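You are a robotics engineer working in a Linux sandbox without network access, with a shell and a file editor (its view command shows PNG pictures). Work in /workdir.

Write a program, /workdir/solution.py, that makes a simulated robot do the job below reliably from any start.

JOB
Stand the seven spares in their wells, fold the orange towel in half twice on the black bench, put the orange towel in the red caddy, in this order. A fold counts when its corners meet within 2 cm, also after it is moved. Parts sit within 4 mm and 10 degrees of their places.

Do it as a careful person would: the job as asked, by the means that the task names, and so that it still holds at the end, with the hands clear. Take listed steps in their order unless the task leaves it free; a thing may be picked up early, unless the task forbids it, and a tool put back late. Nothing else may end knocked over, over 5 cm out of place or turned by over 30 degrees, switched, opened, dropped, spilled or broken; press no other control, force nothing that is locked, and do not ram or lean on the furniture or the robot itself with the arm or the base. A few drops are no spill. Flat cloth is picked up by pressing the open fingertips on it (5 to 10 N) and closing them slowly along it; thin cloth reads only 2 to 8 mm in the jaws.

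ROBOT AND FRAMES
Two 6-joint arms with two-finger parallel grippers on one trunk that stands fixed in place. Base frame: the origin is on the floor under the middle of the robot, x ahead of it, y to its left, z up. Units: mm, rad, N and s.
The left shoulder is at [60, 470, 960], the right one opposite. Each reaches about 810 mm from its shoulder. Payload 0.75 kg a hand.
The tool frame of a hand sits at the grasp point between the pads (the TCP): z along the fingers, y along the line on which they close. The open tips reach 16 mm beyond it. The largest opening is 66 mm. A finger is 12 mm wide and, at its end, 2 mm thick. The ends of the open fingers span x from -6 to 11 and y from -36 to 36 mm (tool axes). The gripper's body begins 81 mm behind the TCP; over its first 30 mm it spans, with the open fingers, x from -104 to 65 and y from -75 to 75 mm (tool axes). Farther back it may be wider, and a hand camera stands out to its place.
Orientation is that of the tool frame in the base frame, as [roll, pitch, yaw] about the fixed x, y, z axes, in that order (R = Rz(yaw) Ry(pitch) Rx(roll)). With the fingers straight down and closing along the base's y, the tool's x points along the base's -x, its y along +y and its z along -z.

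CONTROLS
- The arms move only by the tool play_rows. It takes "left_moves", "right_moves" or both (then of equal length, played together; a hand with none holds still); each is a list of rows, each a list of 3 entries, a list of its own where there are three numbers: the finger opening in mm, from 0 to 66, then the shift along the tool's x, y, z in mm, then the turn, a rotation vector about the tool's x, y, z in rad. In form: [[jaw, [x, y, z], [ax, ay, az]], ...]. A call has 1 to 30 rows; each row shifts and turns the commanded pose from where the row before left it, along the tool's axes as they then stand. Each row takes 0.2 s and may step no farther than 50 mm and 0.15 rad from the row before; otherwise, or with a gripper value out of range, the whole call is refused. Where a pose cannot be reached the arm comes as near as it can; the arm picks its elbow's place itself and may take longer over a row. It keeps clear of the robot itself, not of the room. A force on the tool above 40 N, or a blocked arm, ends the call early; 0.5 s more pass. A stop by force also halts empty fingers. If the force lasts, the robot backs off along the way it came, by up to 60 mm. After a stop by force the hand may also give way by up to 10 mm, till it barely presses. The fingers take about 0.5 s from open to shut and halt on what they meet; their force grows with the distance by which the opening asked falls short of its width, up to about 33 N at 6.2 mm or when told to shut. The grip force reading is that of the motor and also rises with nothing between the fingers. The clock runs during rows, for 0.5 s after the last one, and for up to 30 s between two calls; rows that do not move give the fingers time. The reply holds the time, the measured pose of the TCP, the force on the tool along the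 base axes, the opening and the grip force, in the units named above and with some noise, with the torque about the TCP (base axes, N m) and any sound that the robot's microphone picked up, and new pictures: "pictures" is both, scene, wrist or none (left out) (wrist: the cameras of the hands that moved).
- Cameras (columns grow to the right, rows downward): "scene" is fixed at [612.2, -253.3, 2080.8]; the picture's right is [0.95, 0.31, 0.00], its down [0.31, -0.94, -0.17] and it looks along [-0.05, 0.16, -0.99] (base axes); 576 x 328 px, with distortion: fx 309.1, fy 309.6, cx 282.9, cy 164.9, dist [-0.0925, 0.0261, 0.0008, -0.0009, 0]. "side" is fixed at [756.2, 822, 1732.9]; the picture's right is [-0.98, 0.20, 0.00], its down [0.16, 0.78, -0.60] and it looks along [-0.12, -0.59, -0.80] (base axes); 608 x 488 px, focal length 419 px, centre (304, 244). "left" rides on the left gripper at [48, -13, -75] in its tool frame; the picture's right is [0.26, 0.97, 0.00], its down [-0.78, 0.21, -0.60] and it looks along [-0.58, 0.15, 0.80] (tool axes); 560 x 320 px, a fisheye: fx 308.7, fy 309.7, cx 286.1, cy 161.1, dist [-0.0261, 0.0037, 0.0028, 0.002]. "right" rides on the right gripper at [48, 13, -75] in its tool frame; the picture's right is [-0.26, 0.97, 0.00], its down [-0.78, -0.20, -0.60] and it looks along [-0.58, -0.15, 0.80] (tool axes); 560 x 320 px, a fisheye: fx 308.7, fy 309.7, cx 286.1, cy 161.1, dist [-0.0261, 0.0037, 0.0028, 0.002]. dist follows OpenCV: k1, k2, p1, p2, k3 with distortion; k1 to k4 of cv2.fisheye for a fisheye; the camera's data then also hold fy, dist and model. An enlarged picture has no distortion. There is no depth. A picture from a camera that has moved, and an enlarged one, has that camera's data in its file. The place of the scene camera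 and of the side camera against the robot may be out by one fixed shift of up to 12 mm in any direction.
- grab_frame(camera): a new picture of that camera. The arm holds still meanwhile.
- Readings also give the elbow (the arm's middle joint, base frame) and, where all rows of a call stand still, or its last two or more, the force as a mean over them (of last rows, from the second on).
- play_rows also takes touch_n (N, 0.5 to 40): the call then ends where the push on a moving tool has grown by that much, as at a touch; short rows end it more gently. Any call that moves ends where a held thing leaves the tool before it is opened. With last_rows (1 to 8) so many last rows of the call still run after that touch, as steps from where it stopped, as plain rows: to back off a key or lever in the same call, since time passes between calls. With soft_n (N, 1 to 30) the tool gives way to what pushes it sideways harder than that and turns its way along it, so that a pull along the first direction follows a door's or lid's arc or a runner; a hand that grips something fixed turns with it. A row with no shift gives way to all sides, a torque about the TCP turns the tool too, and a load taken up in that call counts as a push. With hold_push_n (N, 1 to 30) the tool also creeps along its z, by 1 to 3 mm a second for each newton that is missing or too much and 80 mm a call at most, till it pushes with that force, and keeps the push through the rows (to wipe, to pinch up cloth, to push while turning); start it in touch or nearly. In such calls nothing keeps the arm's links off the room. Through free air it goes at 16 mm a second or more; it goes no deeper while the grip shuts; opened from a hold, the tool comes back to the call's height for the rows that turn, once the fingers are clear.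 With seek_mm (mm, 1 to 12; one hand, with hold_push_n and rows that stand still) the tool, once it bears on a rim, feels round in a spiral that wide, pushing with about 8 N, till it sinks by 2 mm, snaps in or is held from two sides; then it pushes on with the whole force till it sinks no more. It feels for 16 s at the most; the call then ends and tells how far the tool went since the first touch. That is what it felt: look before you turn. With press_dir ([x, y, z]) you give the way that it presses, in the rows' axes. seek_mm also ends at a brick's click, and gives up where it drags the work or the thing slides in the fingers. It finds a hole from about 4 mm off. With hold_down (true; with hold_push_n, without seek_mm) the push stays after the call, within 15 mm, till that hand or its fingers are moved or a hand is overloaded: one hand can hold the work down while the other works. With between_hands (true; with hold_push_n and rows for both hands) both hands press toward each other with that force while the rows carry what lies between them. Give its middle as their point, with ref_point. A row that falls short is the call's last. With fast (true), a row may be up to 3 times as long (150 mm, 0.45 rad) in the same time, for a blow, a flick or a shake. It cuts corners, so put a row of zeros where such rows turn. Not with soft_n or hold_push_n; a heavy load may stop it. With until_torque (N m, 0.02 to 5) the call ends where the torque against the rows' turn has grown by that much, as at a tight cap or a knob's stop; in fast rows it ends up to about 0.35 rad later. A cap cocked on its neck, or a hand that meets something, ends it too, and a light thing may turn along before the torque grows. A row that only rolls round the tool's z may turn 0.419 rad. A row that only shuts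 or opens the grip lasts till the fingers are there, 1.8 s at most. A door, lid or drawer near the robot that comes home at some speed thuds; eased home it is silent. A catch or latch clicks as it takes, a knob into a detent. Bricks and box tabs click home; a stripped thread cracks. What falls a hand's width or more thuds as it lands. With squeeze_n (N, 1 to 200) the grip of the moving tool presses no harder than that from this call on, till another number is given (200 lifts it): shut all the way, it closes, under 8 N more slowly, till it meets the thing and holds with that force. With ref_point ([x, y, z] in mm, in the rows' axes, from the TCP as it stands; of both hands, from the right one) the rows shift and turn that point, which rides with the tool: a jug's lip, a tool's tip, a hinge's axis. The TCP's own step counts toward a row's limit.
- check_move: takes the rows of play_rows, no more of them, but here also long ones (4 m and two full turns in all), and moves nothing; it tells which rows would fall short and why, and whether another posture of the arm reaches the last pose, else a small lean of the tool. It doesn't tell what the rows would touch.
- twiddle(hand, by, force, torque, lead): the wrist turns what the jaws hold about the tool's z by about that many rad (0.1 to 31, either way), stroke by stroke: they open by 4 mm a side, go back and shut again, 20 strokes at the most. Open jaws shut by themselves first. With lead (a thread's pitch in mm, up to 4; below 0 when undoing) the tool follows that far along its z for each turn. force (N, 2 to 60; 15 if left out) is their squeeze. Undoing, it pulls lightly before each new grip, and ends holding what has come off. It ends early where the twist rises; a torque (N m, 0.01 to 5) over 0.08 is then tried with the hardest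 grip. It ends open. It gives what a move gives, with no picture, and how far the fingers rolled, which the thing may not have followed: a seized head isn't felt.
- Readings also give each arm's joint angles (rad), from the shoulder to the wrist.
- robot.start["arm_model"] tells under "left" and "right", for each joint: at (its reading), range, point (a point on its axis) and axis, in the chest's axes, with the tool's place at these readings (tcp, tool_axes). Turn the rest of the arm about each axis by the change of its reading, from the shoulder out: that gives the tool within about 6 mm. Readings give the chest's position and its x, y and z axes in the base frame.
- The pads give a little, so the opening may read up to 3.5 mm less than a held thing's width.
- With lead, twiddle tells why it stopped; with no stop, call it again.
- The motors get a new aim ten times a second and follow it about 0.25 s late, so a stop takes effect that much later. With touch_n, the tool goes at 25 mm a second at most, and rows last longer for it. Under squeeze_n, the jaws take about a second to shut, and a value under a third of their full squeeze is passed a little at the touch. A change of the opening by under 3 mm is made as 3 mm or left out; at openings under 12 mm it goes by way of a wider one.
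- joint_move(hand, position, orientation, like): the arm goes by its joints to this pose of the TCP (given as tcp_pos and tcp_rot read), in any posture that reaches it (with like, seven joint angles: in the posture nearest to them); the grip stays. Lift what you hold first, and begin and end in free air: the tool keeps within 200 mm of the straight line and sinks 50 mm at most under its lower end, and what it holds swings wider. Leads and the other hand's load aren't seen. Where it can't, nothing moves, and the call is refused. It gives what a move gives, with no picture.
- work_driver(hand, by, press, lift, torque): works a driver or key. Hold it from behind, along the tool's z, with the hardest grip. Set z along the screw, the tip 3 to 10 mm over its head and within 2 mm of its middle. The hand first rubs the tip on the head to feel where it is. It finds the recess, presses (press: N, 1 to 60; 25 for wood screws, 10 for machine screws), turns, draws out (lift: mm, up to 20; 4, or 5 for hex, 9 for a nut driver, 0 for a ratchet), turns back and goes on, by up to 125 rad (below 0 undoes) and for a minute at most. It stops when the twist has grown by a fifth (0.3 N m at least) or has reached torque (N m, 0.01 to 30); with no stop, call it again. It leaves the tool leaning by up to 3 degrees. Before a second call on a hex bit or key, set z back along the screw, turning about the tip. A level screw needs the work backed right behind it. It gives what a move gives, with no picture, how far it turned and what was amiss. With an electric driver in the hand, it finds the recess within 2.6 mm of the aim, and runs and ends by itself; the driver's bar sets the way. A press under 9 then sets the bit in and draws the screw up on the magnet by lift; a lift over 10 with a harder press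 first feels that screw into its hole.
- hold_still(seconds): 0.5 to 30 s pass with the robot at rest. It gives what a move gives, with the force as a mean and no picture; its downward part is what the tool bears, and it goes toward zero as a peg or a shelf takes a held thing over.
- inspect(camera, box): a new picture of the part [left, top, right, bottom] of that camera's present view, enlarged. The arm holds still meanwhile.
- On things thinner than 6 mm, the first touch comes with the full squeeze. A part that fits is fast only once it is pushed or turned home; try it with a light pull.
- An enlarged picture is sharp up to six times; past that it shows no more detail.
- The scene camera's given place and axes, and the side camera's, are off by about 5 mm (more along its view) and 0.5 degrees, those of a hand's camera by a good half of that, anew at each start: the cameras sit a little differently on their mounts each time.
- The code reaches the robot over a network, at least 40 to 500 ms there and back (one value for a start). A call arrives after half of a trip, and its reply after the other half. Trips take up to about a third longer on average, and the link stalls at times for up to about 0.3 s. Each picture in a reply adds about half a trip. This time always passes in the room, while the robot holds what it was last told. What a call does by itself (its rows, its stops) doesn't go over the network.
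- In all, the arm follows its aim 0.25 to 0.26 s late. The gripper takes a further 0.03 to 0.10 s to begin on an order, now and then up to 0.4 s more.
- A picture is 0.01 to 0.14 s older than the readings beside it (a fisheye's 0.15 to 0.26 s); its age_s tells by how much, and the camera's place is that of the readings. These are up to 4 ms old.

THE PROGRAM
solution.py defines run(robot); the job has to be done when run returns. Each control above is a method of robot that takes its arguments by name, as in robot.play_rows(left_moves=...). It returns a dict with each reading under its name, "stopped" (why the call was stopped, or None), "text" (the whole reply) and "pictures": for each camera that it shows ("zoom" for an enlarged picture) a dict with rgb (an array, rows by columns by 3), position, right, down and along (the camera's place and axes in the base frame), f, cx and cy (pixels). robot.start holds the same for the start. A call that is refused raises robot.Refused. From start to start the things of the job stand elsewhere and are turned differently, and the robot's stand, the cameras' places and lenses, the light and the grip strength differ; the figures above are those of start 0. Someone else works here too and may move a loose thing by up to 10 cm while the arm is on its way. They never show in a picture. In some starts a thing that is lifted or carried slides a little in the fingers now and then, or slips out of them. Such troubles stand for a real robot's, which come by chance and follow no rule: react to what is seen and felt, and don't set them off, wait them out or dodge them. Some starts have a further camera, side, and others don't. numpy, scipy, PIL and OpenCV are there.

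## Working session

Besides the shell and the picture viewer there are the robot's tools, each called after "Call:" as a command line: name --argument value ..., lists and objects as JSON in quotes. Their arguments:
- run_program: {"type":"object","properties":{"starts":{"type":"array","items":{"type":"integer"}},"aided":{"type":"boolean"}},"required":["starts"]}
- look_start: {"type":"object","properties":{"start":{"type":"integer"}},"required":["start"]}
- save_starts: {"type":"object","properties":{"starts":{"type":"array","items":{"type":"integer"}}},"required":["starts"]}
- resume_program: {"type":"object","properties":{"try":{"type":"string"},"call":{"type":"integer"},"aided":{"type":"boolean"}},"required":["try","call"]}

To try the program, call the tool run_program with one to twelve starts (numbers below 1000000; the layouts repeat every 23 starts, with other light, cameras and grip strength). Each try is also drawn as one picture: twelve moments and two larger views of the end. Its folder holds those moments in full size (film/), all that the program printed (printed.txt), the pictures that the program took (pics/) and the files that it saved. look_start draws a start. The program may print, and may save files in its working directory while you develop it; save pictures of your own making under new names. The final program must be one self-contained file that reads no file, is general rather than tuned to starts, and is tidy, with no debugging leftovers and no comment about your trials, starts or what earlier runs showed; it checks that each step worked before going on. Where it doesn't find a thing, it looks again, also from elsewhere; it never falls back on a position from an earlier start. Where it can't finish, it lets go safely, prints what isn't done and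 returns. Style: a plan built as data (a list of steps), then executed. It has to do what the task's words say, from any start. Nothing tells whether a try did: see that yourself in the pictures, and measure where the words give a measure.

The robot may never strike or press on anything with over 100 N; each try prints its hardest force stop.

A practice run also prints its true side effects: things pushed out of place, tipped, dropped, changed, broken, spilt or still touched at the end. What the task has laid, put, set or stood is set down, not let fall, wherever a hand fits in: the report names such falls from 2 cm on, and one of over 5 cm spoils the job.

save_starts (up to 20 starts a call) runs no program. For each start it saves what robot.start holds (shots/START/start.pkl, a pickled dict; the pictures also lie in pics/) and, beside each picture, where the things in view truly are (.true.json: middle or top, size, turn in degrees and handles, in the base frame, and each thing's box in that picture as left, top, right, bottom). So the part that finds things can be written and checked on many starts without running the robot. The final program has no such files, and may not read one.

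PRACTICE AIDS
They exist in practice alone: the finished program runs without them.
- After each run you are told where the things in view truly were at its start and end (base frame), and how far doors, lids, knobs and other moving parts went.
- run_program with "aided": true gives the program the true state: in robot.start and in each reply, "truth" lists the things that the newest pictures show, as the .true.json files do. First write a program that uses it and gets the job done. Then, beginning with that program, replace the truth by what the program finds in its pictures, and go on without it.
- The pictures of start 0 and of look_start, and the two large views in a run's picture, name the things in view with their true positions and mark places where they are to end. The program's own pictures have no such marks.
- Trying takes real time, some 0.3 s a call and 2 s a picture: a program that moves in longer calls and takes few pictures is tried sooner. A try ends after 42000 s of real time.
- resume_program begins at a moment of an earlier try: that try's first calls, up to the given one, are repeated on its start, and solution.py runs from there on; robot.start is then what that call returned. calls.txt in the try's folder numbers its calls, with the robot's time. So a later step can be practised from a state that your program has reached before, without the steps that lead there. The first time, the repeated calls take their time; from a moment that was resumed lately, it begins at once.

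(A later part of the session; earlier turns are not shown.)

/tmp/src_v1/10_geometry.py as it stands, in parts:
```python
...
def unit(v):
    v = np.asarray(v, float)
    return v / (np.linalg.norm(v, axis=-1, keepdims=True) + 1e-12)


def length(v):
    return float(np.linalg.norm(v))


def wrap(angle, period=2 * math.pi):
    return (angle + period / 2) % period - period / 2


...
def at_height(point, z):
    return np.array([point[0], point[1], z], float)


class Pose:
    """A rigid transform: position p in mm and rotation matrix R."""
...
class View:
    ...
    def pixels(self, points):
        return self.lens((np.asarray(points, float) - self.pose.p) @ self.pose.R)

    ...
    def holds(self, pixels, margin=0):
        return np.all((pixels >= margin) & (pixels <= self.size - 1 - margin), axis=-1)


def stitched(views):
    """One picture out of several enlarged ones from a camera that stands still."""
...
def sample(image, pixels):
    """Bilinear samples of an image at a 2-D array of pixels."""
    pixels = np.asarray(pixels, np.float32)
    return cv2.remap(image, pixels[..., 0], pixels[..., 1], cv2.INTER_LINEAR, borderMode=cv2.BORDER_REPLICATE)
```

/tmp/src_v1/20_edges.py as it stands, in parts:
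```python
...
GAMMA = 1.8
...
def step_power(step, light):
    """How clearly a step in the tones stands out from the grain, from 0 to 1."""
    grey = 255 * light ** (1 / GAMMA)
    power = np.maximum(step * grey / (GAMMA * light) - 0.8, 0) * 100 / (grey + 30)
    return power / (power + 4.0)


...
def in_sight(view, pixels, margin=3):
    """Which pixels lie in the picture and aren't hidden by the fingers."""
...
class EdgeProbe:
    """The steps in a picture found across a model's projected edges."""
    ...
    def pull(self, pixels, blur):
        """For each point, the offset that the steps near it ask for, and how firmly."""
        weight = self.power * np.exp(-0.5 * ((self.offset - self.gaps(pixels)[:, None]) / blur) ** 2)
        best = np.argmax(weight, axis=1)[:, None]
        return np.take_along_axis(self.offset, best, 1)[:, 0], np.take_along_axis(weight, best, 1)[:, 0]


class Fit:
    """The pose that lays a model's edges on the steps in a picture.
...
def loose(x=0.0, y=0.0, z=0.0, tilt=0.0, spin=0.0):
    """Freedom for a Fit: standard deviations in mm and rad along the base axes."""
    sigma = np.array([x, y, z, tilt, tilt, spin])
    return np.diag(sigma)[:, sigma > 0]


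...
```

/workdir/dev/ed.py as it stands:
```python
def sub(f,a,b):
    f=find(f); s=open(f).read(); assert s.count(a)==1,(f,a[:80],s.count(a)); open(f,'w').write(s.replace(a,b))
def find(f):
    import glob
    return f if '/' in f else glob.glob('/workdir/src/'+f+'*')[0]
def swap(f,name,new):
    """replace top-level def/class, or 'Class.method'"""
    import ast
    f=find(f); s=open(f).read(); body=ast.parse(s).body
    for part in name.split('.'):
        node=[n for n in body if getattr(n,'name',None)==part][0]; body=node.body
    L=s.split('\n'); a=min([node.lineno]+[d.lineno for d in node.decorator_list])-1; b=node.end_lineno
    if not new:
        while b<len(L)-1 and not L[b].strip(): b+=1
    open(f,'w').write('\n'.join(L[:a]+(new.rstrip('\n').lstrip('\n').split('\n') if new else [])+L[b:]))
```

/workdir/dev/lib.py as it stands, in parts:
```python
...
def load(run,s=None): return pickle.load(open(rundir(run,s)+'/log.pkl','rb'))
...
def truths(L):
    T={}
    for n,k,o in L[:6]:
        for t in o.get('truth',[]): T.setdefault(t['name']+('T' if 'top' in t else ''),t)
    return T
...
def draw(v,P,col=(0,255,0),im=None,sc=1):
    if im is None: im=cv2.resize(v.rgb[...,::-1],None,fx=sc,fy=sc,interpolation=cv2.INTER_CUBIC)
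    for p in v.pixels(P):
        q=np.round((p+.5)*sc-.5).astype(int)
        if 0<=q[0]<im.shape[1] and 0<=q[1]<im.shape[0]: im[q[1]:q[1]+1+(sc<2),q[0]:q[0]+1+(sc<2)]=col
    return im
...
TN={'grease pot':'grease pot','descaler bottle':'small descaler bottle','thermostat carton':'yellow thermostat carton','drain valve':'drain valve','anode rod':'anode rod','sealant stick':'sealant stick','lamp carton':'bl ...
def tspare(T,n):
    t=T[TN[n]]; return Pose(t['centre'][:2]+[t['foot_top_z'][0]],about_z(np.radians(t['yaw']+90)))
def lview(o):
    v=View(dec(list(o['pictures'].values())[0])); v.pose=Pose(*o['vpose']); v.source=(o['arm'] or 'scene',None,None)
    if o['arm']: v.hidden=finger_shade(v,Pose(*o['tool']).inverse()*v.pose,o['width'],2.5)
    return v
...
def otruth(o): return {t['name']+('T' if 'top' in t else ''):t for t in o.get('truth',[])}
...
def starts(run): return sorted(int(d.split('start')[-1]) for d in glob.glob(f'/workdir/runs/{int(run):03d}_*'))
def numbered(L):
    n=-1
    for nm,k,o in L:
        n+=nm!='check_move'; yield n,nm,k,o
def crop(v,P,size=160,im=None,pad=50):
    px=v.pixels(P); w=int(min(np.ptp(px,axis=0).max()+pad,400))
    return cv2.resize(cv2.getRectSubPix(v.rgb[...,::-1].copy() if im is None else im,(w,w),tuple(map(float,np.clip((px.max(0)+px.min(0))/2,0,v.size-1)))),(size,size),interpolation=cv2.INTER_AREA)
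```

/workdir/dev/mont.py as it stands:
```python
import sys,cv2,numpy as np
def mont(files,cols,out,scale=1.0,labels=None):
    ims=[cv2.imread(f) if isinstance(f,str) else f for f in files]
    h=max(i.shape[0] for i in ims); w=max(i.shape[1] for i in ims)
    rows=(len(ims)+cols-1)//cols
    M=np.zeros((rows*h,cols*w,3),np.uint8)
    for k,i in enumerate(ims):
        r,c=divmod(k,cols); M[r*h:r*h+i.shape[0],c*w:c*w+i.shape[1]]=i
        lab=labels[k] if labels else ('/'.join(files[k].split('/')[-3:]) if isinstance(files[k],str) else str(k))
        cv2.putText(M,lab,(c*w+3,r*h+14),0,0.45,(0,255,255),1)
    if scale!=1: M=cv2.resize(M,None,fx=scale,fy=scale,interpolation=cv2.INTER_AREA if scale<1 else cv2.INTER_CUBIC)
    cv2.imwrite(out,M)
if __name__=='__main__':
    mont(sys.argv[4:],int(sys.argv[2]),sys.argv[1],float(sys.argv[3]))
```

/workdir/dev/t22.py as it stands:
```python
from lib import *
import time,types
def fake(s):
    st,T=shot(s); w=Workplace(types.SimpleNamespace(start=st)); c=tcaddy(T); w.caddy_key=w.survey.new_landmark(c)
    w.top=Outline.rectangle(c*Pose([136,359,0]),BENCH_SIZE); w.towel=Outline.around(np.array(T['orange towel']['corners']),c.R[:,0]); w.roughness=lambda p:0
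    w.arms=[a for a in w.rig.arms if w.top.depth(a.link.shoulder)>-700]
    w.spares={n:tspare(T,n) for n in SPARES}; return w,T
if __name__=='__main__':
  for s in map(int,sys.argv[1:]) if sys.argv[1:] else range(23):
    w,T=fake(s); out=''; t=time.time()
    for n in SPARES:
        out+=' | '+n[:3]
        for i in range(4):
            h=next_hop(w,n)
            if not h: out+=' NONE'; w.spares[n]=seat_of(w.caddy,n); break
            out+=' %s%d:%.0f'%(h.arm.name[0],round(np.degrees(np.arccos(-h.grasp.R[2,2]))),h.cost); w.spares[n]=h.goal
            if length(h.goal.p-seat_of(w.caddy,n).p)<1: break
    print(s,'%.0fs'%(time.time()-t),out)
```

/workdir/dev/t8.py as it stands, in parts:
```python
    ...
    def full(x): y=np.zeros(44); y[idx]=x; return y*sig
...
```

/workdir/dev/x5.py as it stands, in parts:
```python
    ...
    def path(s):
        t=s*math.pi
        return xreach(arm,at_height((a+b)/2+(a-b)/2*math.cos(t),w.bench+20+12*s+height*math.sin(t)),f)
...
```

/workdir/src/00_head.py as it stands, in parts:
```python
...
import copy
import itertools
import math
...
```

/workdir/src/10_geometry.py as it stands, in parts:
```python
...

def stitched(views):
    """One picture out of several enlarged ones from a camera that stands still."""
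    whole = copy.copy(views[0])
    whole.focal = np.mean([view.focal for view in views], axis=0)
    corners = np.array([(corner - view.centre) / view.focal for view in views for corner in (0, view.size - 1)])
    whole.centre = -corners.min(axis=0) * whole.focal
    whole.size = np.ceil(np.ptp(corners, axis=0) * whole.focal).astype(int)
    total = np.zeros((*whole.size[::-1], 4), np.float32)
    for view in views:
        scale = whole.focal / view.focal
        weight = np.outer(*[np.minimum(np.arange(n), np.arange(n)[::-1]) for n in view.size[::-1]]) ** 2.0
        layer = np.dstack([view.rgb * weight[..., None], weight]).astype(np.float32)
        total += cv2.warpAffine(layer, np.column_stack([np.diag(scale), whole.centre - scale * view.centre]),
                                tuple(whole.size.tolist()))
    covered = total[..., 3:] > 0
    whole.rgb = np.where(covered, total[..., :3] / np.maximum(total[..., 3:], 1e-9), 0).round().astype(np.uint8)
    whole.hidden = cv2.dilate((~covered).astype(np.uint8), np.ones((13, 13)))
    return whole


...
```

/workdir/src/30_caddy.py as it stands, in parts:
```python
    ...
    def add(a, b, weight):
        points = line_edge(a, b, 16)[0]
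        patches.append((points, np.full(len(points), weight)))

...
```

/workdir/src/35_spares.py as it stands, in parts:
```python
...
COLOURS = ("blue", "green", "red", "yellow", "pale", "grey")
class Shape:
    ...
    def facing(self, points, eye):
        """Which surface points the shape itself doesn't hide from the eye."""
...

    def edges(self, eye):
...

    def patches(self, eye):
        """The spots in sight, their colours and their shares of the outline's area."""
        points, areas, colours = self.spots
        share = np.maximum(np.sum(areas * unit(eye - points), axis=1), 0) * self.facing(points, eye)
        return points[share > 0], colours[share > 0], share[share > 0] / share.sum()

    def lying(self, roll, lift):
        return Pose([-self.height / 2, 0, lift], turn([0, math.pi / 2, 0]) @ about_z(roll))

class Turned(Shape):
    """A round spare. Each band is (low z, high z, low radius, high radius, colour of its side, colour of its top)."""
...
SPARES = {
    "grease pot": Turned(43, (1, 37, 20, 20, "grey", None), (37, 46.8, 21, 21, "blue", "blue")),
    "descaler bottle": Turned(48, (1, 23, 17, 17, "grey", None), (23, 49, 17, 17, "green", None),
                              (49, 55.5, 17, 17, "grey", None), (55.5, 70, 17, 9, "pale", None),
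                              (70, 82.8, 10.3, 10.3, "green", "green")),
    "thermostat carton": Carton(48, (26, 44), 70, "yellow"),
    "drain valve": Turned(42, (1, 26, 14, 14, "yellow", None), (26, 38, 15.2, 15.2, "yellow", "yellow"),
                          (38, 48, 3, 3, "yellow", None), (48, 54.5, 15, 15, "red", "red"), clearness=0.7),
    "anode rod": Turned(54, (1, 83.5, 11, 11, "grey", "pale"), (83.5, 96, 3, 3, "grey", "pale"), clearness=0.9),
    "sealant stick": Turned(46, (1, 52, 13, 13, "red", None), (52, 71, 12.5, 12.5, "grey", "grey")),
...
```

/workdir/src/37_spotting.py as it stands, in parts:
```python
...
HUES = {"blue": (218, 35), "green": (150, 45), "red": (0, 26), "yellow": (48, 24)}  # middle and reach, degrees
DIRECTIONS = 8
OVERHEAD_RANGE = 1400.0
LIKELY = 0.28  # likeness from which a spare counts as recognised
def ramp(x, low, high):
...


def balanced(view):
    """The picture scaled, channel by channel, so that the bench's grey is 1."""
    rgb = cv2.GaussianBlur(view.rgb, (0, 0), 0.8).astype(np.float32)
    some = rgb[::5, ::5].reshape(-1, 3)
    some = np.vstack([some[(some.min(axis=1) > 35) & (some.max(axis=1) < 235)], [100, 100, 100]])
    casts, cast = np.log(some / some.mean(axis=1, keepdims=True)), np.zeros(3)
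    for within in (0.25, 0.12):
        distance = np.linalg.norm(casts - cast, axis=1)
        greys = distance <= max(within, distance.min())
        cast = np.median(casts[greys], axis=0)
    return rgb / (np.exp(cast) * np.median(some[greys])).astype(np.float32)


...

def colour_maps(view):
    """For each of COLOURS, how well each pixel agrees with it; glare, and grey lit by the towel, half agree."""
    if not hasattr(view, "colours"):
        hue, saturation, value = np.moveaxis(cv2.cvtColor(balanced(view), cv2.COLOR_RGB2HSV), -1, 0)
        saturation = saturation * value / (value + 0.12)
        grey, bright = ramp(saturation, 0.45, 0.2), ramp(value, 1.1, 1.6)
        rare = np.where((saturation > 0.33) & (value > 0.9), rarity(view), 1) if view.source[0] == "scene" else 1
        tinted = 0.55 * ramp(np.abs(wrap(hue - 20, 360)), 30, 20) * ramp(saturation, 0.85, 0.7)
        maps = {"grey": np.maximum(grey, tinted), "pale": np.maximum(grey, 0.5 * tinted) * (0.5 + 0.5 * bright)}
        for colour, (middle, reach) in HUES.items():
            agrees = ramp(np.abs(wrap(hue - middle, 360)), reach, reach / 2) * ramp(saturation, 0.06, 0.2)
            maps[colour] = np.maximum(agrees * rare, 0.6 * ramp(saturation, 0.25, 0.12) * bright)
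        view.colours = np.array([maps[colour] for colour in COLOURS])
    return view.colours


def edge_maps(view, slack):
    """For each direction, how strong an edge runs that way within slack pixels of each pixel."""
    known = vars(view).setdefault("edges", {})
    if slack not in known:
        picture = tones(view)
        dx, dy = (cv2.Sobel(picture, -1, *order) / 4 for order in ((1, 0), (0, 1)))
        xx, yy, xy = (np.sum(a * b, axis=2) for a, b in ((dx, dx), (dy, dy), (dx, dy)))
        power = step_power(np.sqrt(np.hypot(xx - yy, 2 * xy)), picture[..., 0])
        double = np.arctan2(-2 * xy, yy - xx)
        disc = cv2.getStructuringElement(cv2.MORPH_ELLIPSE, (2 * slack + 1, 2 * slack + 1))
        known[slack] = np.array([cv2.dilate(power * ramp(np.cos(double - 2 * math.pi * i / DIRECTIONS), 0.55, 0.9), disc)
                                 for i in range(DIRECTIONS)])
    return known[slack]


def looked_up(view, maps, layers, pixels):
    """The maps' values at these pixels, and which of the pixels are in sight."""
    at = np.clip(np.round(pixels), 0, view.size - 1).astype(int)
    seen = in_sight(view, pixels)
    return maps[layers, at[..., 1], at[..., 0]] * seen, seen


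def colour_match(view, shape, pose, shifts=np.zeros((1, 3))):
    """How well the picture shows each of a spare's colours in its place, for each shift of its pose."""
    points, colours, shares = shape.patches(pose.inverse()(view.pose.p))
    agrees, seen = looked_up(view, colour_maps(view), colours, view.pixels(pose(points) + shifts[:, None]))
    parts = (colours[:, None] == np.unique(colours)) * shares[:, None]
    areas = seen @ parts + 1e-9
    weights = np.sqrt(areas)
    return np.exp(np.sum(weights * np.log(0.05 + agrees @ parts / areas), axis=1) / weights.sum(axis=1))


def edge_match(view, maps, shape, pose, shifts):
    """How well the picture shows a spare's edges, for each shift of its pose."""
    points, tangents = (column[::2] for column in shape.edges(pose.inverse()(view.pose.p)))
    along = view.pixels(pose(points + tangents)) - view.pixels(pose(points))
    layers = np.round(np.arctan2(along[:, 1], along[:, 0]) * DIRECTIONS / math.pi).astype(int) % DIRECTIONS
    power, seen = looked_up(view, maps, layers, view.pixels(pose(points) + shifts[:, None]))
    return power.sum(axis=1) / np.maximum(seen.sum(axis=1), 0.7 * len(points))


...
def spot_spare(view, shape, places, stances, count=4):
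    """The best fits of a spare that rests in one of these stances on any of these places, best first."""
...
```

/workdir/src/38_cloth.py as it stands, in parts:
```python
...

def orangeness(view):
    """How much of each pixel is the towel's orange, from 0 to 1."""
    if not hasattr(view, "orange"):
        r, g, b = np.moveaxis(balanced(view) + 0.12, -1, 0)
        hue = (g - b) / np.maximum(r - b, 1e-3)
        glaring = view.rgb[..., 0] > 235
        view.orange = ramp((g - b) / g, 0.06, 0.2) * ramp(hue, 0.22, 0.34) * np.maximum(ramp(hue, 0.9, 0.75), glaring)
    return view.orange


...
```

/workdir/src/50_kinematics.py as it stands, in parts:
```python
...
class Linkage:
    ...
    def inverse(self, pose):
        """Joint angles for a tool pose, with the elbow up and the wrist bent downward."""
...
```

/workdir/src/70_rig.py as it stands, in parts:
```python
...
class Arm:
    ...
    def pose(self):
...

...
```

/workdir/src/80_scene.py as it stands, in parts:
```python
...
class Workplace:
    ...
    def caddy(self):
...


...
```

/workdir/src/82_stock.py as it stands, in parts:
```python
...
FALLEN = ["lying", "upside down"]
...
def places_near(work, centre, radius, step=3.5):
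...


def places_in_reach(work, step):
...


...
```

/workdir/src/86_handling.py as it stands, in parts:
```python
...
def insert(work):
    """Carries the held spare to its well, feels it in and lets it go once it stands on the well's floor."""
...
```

View /workdir/view/a.png

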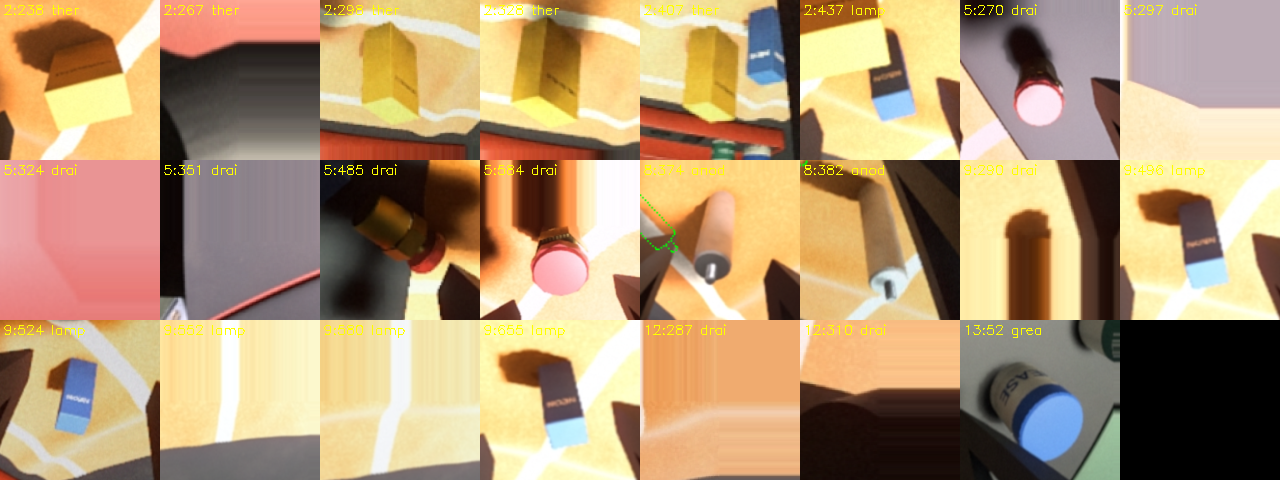

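```bash
cd /workdir/dev && grep -h -B3 -A6 "MISHAP" ../runs/029_start{13,7}/notes.txt | sed 's/  */ /g' | cut -c1-130; cat >> lib.py <<'E'
def mosaics(L):
    grp=[]
    for n,nm,k,o in numbered(L+[('end',{},{})]):
        if nm=='inspect' and k['camera']=='scene' and o.get('what') in(None,'tile') and o.get('bench'): grp.append(o)
        elif grp:
            T={}
            for g in grp: T.update(otruth(g))
            yield n-1,grp,T; grp=[]
def disc(c,r,step):
    g=np.arange(-r,r+.1,step); return c+np.array([(x,y,0) for x in g for y in g if x*x+y*y<=r*r])
def stance_of(t): return 'standing' if t['tilt']<20 else 'lying' if 70<t['tilt']<110 else 'upside down' if t['tilt']>160 else None
E
cat > t26.py <<'E'
from lib import *
import lib
cm=lib.colour_match; lib.colour_match=lambda v,s,p,sh=np.zeros((1,3)): cm(v,s,p,sh)**.3
out=[]
def true_fit(v,name,t,dz):
    sh=SPARES[name]; st=stance_of(t)
    if not st or not sh.stances[st]: return
    F=spot_spare(v,sh,disc(at_height(t['centre'],t['foot_top_z'][0]+dz),15,3.5),[st],2)
    if F and F[0].share>.5:
        f=F[0]; P,C,S=sh.patches(f.pose.inverse()(v.pose.p)); px=v.pixels(f.pose(P)); ok=in_sight(v,px)
        if not hasattr(v,'bal'): v.bal=balanced(v)
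        return dict(name=name,pose=(f.pose.p,f.pose.R),score=f.score,colour=f.colour**(1/.3),rgb=sample(v.bal,px[None])[0][ok],raw=sample(v.rgb,px[None])[0][ok],C=C[ok],S=S[ok],stance=st,c=t['centre'])
for s in starts(29)[int(sys.argv[1])::2]:
    L=load(29,s); zb=truths(L)['black benchT']['top'][2]; done=set()
    for n,grp,T in mosaics(L):
        todo=[nm for nm in SPARES if TN[nm] in T and (nm,*T[TN[nm]]['centre']) not in done and T[TN[nm]]['centre'][1]>-150]
        if not todo: continue
        v=stitched([lview(o) for o in grp])
        for nm in todo:
            r=true_fit(v,nm,T[TN[nm]],grp[0]['bench']-zb)
            if r: out.append(dict(r,s=s,n=n,cam='scene')); done.add((nm,*T[TN[nm]]['centre']))
    for n,nm,k,o in numbered(L):
        if o.get('what')=='sight' and TN[o['name']] in otruth(o):
            r=true_fit(lview(o),o['name'],otruth(o)[TN[o['name']]],o['bench']-zb)
            if r: out.append(dict(r,s=s,n=n,cam='hand'))
pickle.dump(out,open(f'/tmp/true{sys.argv[1]}.pkl','wb'))
E
export OMP_NUM_THREADS=1; python3 t26.py 0 & python3 t26.py 1; wait
cat > t27.py <<'E'
from lib import *
D=sum((pickle.load(open(f'/tmp/true{i}.pkl','rb')) for i in(0,1)),[])
for cam in('scene','hand'):
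  for nm in SPARES:
    d=[x for x in D if x['cam']==cam and x['name']==nm]; print(cam,nm,len(d),'score',np.percentile([x['score'] for x in d],[0,10,50]),'colour',np.percentile([x['colour'] for x in d],[0,10,50]))
ims=[];lab=[]
for nm in SPARES:
  for c in np.unique(SPARES[nm].spots[2]):
    im=np.full((200,200,3),128,np.uint8); im[100]=110; im[:,100]=110
    for x in D:
        if x['name']!=nm: continue
        rgb=x['rgb'][x['C']==c]; k=np.random.rand(len(rgb))<x['S'][x['C']==c]*60; rgb=rgb[k]
        if not len(rgb): continue
        h,s,v=cv2.cvtColor(rgb[None],cv2.COLOR_RGB2HSV)[0].T; s=s*v/(v+.12)
        im[(100-99*s*np.sin(np.radians(h))).astype(int),(100+99*s*np.cos(np.radians(h))).astype(int)]=x['raw'][x['C']==c][k][:,::-1]
    ims.append(cv2.resize(im,(256,256),interpolation=cv2.INTER_NEAREST)); lab.append(nm[:5]+' '+COLOURS[c])
mont(ims,5,'/workdir/view/a.png',labels=lab)
E
python3 t27.py
```

```text
[47] HOP grease pot left 0.80 [487.2 455.5 731.6][ 0.1 -0.3 0. ] [336.3 -2. 731.8][ 0. 0. -60.] [ 0. 0. 43.][180. 0. 180.]
[49] sight grease pot 1 (0.59 1.00 [ 1.6 -0.2 -0.5 -0.3 0.5 -0. ])
[52] sight grease pot 11 None
[52] MISHAP stand the grease pot in its well the grease pot isn't where it was seen
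[58] towel [ 384.1 -129. 639.4 -112.4 607.5 287.7 370.2 273.4] 401.92 [255.8 237.7] 5472.00
[70] found grease pot (0.37 [479. 543.5 731.6][-0.1 -0.6 -0. ])
[70] HOP grease pot left 0.81 [479. 543.5 731.6][-0.2 -0.6 15. ] [336.3 -2. 731.8][ 0. 0. -60.] [ 0. 0. 43.][180. 0. 180.]
[72] sight grease pot 1 (0.56 1.00 [ 1.4 -0.7 -0.4 -0.4 0.9 -0. ])
[75] sight grease pot 1 (0.64 1.00 [ 0.6 0.2 -0.8 -0.3 -0.6 0.1])
[78] at [ 1.4 0.8 0.4 0.2 -0.2 -0.2]
--
[60] found grease pot (0.42 [399.7 277.1 793.4][-179.9 0.2 180. ])
[60] HOP grease pot left 4.25 [399.7 277.1 793.4][-179.9 0.1 -165. ] [420. 252.3 767.6][-31.2 -90. 0. ] [ 0. 0. 16.4][ 0. -50. 0.]
[62] sight grease pot 3 (0.57 1.00 [ -2.9 -3.6 -46.9 -23.4 177.5 -0.2])
[62] MISHAP stand the grease pot in its well the grease pot lies otherwise than it seemed
[67] towel [ 332.7 -190.5 590.1 -180.1 567.8 223.9 329.7 213.3] 404.08 [257.6 238.4] 88.00
[69] HOP grease pot left 0.81 [399.6 276.2 746.5][ -0.4 -0.2 -25. ] [376. 0.5 750.6][ 0. 0. -60.] [ 0. 0. 43.][180. 0. 180.]
[71] sight grease pot 1 (0.65 1.00 [-2.1 -1.2 -0.5 -0. 0.3 -0. ])
[74] sight grease pot 1 (0.67 1.00 [ 0.2 0.3 0.1 0.3 0.3 -0. ])
[75] at [-0. -1.4 -0.8 -0.5 -0. 0.2]
[76] shut 40.30 23.60 [-1.3 0.1 -3.1 -0.1 0.4 0.1]
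scene grease pot 17 score [0.4  0.43 0.54] colour [0.59 0.68 0.77]
scene descaler bottle 16 score [0.53 0.56 0.58] colour [0.46 0.52 0.77]
scene thermostat carton 16 score [0.52 0.56 0.63] colour [0.51 0.58 0.83]
scene drain valve 21 score [0.24 0.3  0.37] colour [0.51 0.53 0.87]
scene anode rod 14 score [0.4  0.43 0.49] colour [0.77 0.79 0.98]
scene sealant stick 14 score [0.31 0.48 0.6 ] colour [0.81 0.9  0.99]
scene lamp carton 17 score [0.49 0.52 0.57] colour [0.34 0.49 0.96]
hand grease pot 37 score [0.41 0.52 0.59] colour [0.62 0.74 1.01]
hand descaler bottle 38 score [0.45 0.52 0.56] colour [0.48 0.58 0.83]
hand thermostat carton 40 score [0.39 0.5  0.65] colour [0.32 0.56 0.99]
hand drain valve 48 score [0.2  0.25 0.31] colour [0.31 0.59 0.9 ]
hand anode rod 27 score [0.26 0.33 0.4 ] colour [0.63 0.74 0.83]
hand sealant stick 26 score [0.4  0.45 0.53] colour [0.82 0.86 0.99]
hand lamp carton 35 score [0.37 0.45 0.57] colour [0.24 0.45 1.04]
```

View /workdir/view/a.png

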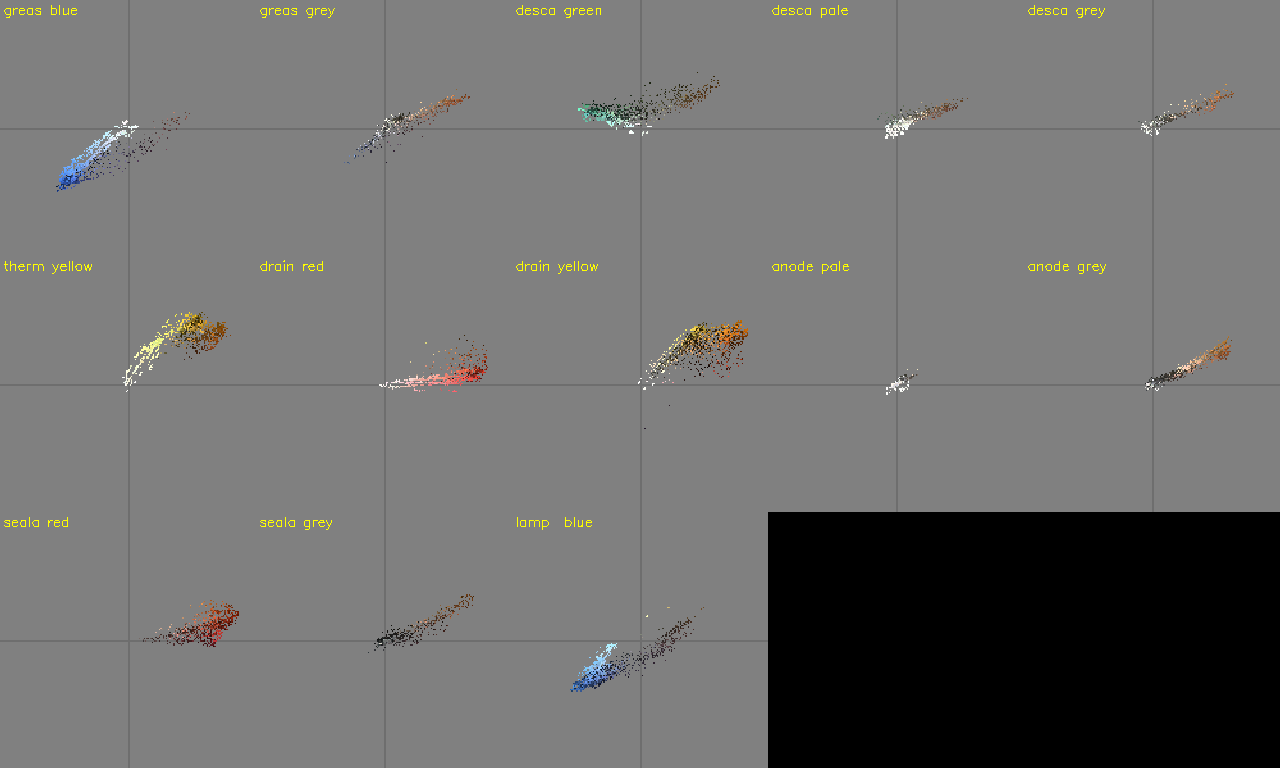

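```bash
cd /workdir/dev && cat > t28.py <<'E'
from lib import *
import collections
D=sum((pickle.load(open(f'/tmp/true{i}.pkl','rb')) for i in(0,1)),[])
A=collections.defaultdict(list); ims=[]
for s in starts(29):
    L=load(29,s); O={n:o for n,nm,k,o in numbered(L)}; M={n:g for n,g,T in mosaics(L)}; V={}
    for x in D:
        if x['s']!=s or not SPARES[x['name']].round: continue
        if x['n'] not in V: V={x['n']:lview(O[x['n']]) if x['cam']=='hand' else stitched([lview(o) for o in M[x['n']]])}
        v=V[x['n']]; P=Pose(*x['pose']); pts,tan=SPARES[x['name']].edges(P.inverse()(v.pose.p))
        pr=EdgeProbe(v,P(pts),tan@P.R.T,2.5); g,w=pr.pull(v.pixels(P(pts)),.75)
        for p,t,ww,ok in zip(pts,tan,w,pr.seen):
            if ok: A[x['name'],('ring',round(p[2]),round(length(p[:2]))) if abs(t[2])<.1 else ('flank',int(p[2]//13*13),0),x['cam']].append(ww)
        if x['name']=='drain valve' and np.random.rand()<.25: ims.append(crop(v,P(pts),pad=20))
for nm in SPARES:
    print(nm,' '.join('%s%d/%d:%.2f,%.2f(%d)'%(k[1][0][0],*k[1][1:],np.mean(A[k]),np.mean(A.get((k[0],k[1],'scene'),[0])),len(A[k])//30) for k in sorted(A) if k[0]==nm and k[2]=='hand'))
mont(ims[:16],8,'/workdir/view/a.png')
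E
python3 t28.py
```

```text
grease pot f0/0:0.40,0.43(3) f13/0:0.32,0.38(5) f26/0:0.40,0.35(1) f39/0:0.60,0.50(3) r1/20:0.58,0.56(22) r37/21:0.61,0.45(23) r47/21:0.62,0.60(52)
descaler bottle f0/0:0.45,0.52(3) f13/0:0.55,0.63(2) f26/0:0.41,0.56(4) f39/0:0.43,0.49(3) f52/0:0.52,0.62(3) f65/0:0.67,0.59(2) f78/0:0.68,0.36(0) r1/17:0.58,0.57(18) r23/17:0.69,0.71(19) r49/17:0.66,0.56(20) r56/17:0.44,0.65(33) r70/10:0.66,0.54(13) r83/10:0.55,0.50(26)
thermostat carton 
drain valve f0/0:0.45,0.59(6) f13/0:0.49,0.67(4) f26/0:0.23,0.37(6) f39/0:0.36,0.39(4) f52/0:0.49,0.39(0) r1/14:0.44,0.44(23) r26/14:0.42,0.33(2) r26/15:0.23,0.27(24) r38/3:0.23,0.20(0) r38/15:0.25,0.36(27) r48/3:0.16,0.33(1) r48/15:0.35,0.36(28) r54/15:0.30,0.42(44)
anode rod f0/0:0.42,0.68(2) f13/0:0.55,0.66(2) f26/0:0.54,0.74(2) f39/0:0.53,0.72(2) f52/0:0.57,0.66(2) f65/0:0.55,0.44(2) f78/0:0.47,0.45(2) f91/0:0.38,0.31(0) r1/11:0.41,0.53(9) r84/3:0.21,0.51(4) r84/11:0.42,0.51(20) r96/3:0.22,0.19(7)
sealant stick f0/0:0.60,0.77(2) f13/0:0.65,0.73(2) f26/0:0.63,0.74(3) f39/0:0.54,0.72(3) f52/0:0.57,0.60(2) f65/0:0.51,0.40(1) r1/13:0.65,0.61(11) r52/12:0.53,0.56(9) r52/13:0.54,0.57(14) r71/12:0.45,0.51(19) r71/13:0.43,0.61(2)
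lamp carton 
```

View /workdir/view/a.png

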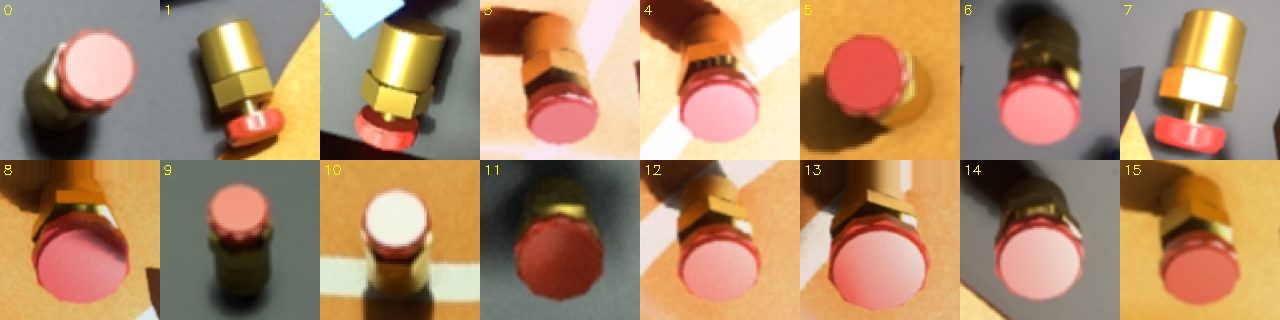

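```bash
cd /workdir/dev && cat > t29.py <<'E'
from lib import *
D=sum((pickle.load(open(f'/tmp/true{i}.pkl','rb')) for i in(0,1)),[]); X=[]; nm=sys.argv[1]
for s in starts(29):
    L=load(29,s); O={n:o for n,_,k,o in numbered(L)}
    X+=[(lview(O[x['n']]),Pose(*x['pose'])) for x in D if x['s']==s and x['name']==nm and x['cam']=='hand'][:5]
    X+=[(lview(o),Pose(*o['fit'])) for o in O.values() if o.get('what')=='held' and o['name']==nm][:4:2]
def shape(p):
    if nm=='drain valve': return Turned(42,(p[0],26,p[1],p[1],'yellow',None),(26,38,p[2],p[2],'yellow','yellow'),(38,p[3],3,3,'yellow',None),(p[3],p[4],p[5],p[5],'red',None),(p[4],56,p[5],p[6],'red','red'))
    return Turned(54,(p[0],p[1],p[2],p[2],'grey','pale'),(p[1],p[3],p[4],p[4],'grey','pale'))
p=np.array([1,14,15.2,49,54.5,15,13.5] if nm=='drain valve' else [1,83.5,11,96,3.])
def ev(p):
    sh=shape(p); return np.array([Fit(v,sh.edges,P,loose(1.5,1.5,1,.01),(5,4,2.5)).score for v,P in X])
b=ev(p); print(b.mean(),b.min())
for st in(.8,.4,.4):
    for i in range(len(p)):
        for d in(st,-st):
            q=p.copy(); q[i]+=d
            if nm=='drain valve' and q[4]>55.6: continue
            e=ev(q)
            if e.mean()>b.mean(): p,b=q,e; break
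print(nm,p,b.mean(),np.percentile(b,[0,10,50]))
E
export OMP_NUM_THREADS=1; python3 t29.py "drain valve" & python3 t29.py "anode rod"; wait
```

```text
0.4203065667239988 0.2665684007891731
anode rod [ 0.6 83.1 11.  95.2  3. ] 0.42712385129178954 [0.27 0.37 0.43]
0.3559513250662154 0.216974808545704
drain valve [ 0.6 14.  14.8 47.4 53.3 15.  13.1] 0.41391775089406924 [0.2  0.31 0.41]
```

```bash
cd /workdir/dev && cat > /tmp/e5.py <<'E'
import sys; sys.path.insert(0,'/workdir/dev')
from ed import *
sub('35','''(26, 38, 15.2, 15.2, "yellow", "yellow"),
                          (38, 48, 3, 3, "yellow", None), (48, 54.5, 15, 15, "red", "red"), clearness=0.7),''','''(26, 38, 14.8, 14.8, "yellow", "yellow"),
                          (38, 47.5, 3, 3, "yellow", None), (47.5, 53.5, 15, 15, "red", None),
                          (53.5, 56, 15, 13.1, "red", "red"), clearness=0.75),''')
sub('35','(1, 83.5, 11, 11, "grey", "pale"), (83.5, 96, 3, 3, "grey", "pale"), clearness=0.9','(1, 83.2, 11, 11, "grey", "pale"), (83.2, 95.5, 3, 3, "grey", "pale"), clearness=0.85')
swap('35','Shape.patches','''
    def patches(self, eye):
        """The spots in sight, their normals, their colours and their shares of the outline's area."""
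        points, areas, colours = self.spots
        share = np.maximum(np.sum(areas * unit(eye - points), axis=1), 0) * self.facing(points, eye)
        shown = share > 0
        return points[shown], unit(areas[shown]), colours[shown], share[shown] / share.sum()
''')
sub('37','DIRECTIONS = 8\n','TOWEL_LIGHT = np.array([1.0, 0.55, 0.25], np.float32)  # the tint of what the towel throws onto upright faces\nDIRECTIONS = 8\n')
sub('10','''def stitched(views):''','''def per_view(function):
    """Keeps with a picture what the function makes of it."""
    @functools.wraps(function)
    def remembered(view, *arguments):
        known, key = vars(view).setdefault("known", {}), (function.__name__, *arguments)
        if key not in known:
            known[key] = function(view, *arguments)
        return known[key]
    return remembered


def stitched(views):''')
sub('00','import itertools','import functools\nimport itertools')
swap('20','tones','''
@per_view
def tones(view):
    """The picture as lightness and two colour contrasts, in nearly linear light."""
    r, g, b = np.moveaxis((((np.arange(256, dtype=np.float32) + 12) / 255) ** GAMMA)[view.rgb], -1, 0)
    return cv2.GaussianBlur(np.dstack([(r + g + b) / 3, 0.8 * (r - g), 0.4 * (r + g) - 0.8 * b]), (0, 0), 0.7)
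''')
sub('37','def balanced(view):','@per_view\ndef balanced(view):')
swap('37','rarity','''
@per_view
def rarity(view):
    """For each pixel of an overview, how far its colour is too rare to be that of the towel or the caddy."""
    bins = tuple(np.moveaxis(cv2.GaussianBlur(view.rgb, (0, 0), 1.5) // 8, -1, 0))
    counts = np.bincount(np.ravel_multi_index(bins, (32,) * 3).ravel(), minlength=32 ** 3).reshape((32,) * 3)
    area = 27 * ndimage.uniform_filter(counts.astype(float), 3) * (OVERHEAD_RANGE / view.focal[0]) ** 2
    return 1 - 0.7 * ramp(area, 2500, 5000).astype(np.float32)[bins]
''')
swap('37','colour_maps','''
def colour_agreement(rgb, colours, rare):
    """How well balanced pixels agree with these of the COLOURS; glare half agrees with all."""
    hue, saturation, value = np.moveaxis(cv2.cvtColor(rgb, cv2.COLOR_RGB2HSV), -1, 0)
    saturation = saturation * value / (value + 0.12)
    grey, bright = ramp(saturation, 0.45, 0.2), ramp(value, 1.1, 1.6)
    middle, reach = np.array([HUES.get(colour, (0, 1)) for colour in COLOURS])[colours].T
    agrees = ramp(np.abs(wrap(hue - middle, 360)), reach, reach / 2) * ramp(saturation, 0.06, 0.2)
    agrees = np.select([colours == COLOURS.index("grey"), colours == COLOURS.index("pale")],
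                       [grey, grey * (0.5 + 0.5 * bright)], np.maximum(agrees, 0.6 * ramp(saturation, 0.25, 0.12) * bright))
    return agrees * rare
''')
swap('37','looked_up','')
swap('37','colour_match','''
def colour_match(view, shape, pose, shifts=np.zeros((1, 3))):
    """How well the picture shows each of a spare's colours in its place, for each shift of its pose."""
    points, normals, colours, shares = shape.patches(pose.inverse()(view.pose.p))
    pixels, upright = view.pixels(pose(points) + shifts[:, None]), normals @ pose.R[2] < 0.6
    rgb, seen, rare = sample(balanced(view), pixels), in_sight(view, pixels), 1.0
    if view.source[0] == "scene":
        rare = np.where(rgb[..., 0] > np.maximum(1.55 * rgb[..., 2], 0.9), sample(rarity(view), pixels), 1)
    agrees = colour_agreement(rgb, colours, rare)
    for tint in (0.5, 1.0):
        agrees = np.maximum(agrees, 0.7 * upright * colour_agreement(rgb / TOWEL_LIGHT ** tint, colours, rare))
    kinds = 2 * colours + upright
    parts = (kinds[:, None] == np.unique(kinds)) * shares[:, None]
    areas = seen @ parts + 1e-9
    weights = np.sqrt(areas)
    return np.exp(np.sum(weights * np.log(0.05 + (agrees * seen) @ parts / areas), axis=1) / weights.sum(axis=1))
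''')
sub('37','''    power, seen = looked_up(view, maps, layers, view.pixels(pose(points) + shifts[:, None]))
    return power.sum(axis=1) / np.maximum''','''    pixels = view.pixels(pose(points) + shifts[:, None])
    at, seen = np.clip(np.round(pixels), 0, view.size - 1).astype(int), in_sight(view, pixels)
    return np.sum(maps[layers, at[..., 1], at[..., 0]] * seen, axis=1) / np.maximum''')
swap('37','edge_maps','''
@per_view
def edge_maps(view, slack):
    """For each direction, how strong an edge runs that way within slack pixels of each pixel."""
    picture = tones(view)
    dx, dy = (cv2.Sobel(picture, -1, *order) / 4 for order in ((1, 0), (0, 1)))
    xx, yy, xy = (np.sum(a * b, axis=2) for a, b in ((dx, dx), (dy, dy), (dx, dy)))
    power = step_power(np.sqrt(np.hypot(xx - yy, 2 * xy)), picture[..., 0])
    double = np.arctan2(-2 * xy, yy - xx)
    disc = cv2.getStructuringElement(cv2.MORPH_ELLIPSE, (2 * slack + 1, 2 * slack + 1))
    return np.array([cv2.dilate(power * ramp(np.cos(double - 2 * math.pi * i / DIRECTIONS), 0.55, 0.9), disc)
                     for i in range(DIRECTIONS)])
''')
swap('38','orangeness','''
@per_view
def orangeness(view):
    """How much of each pixel is the towel's orange, from 0 to 1."""
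    r, g, b = np.moveaxis(balanced(view) + 0.12, -1, 0)
    hue = (g - b) / np.maximum(r - b, 1e-3)
    glaring = view.rgb[..., 0] > 235
    return ramp((g - b) / g, 0.06, 0.2) * ramp(hue, 0.22, 0.34) * np.maximum(ramp(hue, 0.9, 0.75), glaring)
''')
E
python3 /tmp/e5.py; cat > t30.py <<'E'
"""true vs best false likeness, overhead full mosaics and hand views"""
from lib import *
from t22 import fake
import time
out=[]
def judge(F,sh,t):
    e=[length((sh.middle(f.pose)-t['centre'])[:2])<16 for f in F]; st=[abs(np.degrees(np.arccos(f.pose.R[2,2]))-t['tilt'])<25 for f in F]
    ok=[f.likeness for f,a,b in zip(F,e,st) if a and b]; ws=[f.likeness for f,a,b in zip(F,e,st) if a and not b]; bad=[f for f,a in zip(F,e) if not a]
    return max(ok,default=0),max(ws,default=0),bad[0] if bad else None
run=int(sys.argv[2])
for s in starts(run)[int(sys.argv[1])::2]:
    L=load(run,s); w,T0=fake(s%23); M=[m for m in mosaics(L) if len(m[1])>10]; seen=set()
    for n,grp,T in M:
        todo=[nm for nm in SPARES if (nm,*T[TN[nm]]['centre']) not in seen and T[TN[nm]]['centre'][1]>-150]
        if not todo: continue
        v=stitched([lview(o) for o in grp]); w.survey['bench'][0]=grp[0]['bench']; P=places_in_reach(w,4.)
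        for nm in todo:
            seen.add((nm,*T[TN[nm]]['centre'])); t0=time.time(); st=stance_of(T[TN[nm]]) or 'standing'
            a,b,c=judge(spot_spare(v,SPARES[nm],P,[st],6),SPARES[nm],T[TN[nm]]); out.append(('scene',nm,s,n,a,b,c.likeness if c else 0,c and crop(v,c.pose(SPARES[nm].creases[0]),im=draw(v,c.pose(SPARES[nm].edges(c.pose.inverse()(v.pose.p))[0]))),time.time()-t0))
    for n,_,k,o in numbered(L):
        if o.get('what')=='sight' and TN[o['name']] in otruth(o):
            nm=o['name']; t=otruth(o)[TN[nm]]; v=lview(o); t0=time.time()
            if not v.holds(v.pixels(t['centre']),20): continue
            a,b,c=judge(spot_spare(v,SPARES[nm],places_near(w,np.array(t['centre']),40),['standing']+FALLEN),SPARES[nm],t); out.append(('hand',nm,s,n,a,b,c.likeness if c else 0,c and crop(v,c.pose(SPARES[nm].creases[0]),im=draw(v,c.pose(SPARES[nm].edges(c.pose.inverse()(v.pose.p))[0]))),time.time()-t0))
pickle.dump(out,open(f'/tmp/ev{sys.argv[1]}.pkl','wb'))
E
cat > t31.py <<'E'
from lib import *
D=sum((pickle.load(open(f'/tmp/ev{i}.pkl','rb')) for i in(0,1)),[])
for cam in('scene','hand'):
  for nm in SPARES:
    d=np.array([x[4:7]+x[8:] for x in D if x[:2]==(cam,nm)]); print(cam,nm[:5],len(d),'true',np.percentile(d[:,0],[0,10,50]),'stance',d[:,1].max().round(2),'false',np.percentile(d[:,2],[50,90,100]),'t %.1f'%d[:,3].mean())
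B=[x for x in D if x[4]<max(x[5:7])+.03]; print([(x[0],x[1][:4],*x[2:4],*np.round(x[4:7],2).tolist()) for x in B])
B=[x for x in B if x[7] is not None]
mont([x[7] for x in B][:24],8,'/workdir/view/a.png',labels=['%d:%d %s'%(x[2],x[3],x[1][:4]) for x in B])
E
export OMP_NUM_THREADS=1; python3 t30.py 0 29 & python3 t30.py 1 29; wait; python3 t31.py
```

```text
scene greas 8 true [0.3  0.31 0.37] stance 0.0 false [0.14 0.18 0.21] t 0.7
scene desca 11 true [0.24 0.3  0.39] stance 0.0 false [0.12 0.16 0.17] t 0.4
scene therm 10 true [0.44 0.46 0.57] stance 0.0 false [0.25 0.43 0.44] t 2.1
scene drain 16 true [0.25 0.35 0.48] stance 0.0 false [0.26 0.29 0.3 ] t 2.6
scene anode 9 true [0.43 0.51 0.58] stance 0.0 false [0.28 0.44 0.49] t 0.2
scene seala 8 true [0.34 0.43 0.6 ] stance 0.0 false [0.24 0.4  0.51] t 0.2
scene lamp  13 true [0.27 0.31 0.55] stance 0.0 false [0.28 0.35 0.35] t 1.1
hand greas 37 true [0.32 0.43 0.59] stance 0.45 false [0.13 0.21 0.25] t 0.4
hand desca 38 true [0.21 0.27 0.47] stance 0.23 false [0.1  0.12 0.14] t 0.5
hand therm 40 true [0.33 0.44 0.59] stance 0.62 false [0.27 0.38 0.45] t 0.4
hand drain 48 true [0.17 0.28 0.42] stance 0.24 false [0.11 0.19 0.33] t 0.5
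hand anode 27 true [0.27 0.31 0.42] stance 0.37 false [0.23 0.33 0.36] t 0.3
hand seala 26 true [0.4  0.42 0.5 ] stance 0.29 false [0.13 0.19 0.22] t 0.4
hand lamp  35 true [0.41 0.46 0.56] stance 0.49 false [0.24 0.39 0.48] t 0.2
[('scene', 'seal', 13, 70, 0.5, 0.0, 0.51), ('hand', 'anod', 13, 308, 0.3, 0.28, 0.27), ('scene', 'lamp', 5, 420, 0.27, 0.0, 0.35), ('hand', 'grea', 5, 84, 0.32, 0.38, 0.14), ('hand', 'grea', 5, 87, 0.34, 0.45, 0.07), ('scene', 'drai', 12, 285, 0.25, 0.0, 0.3), ('hand', 'anod', 12, 365, 0.31, 0.33, 0.29)]
```

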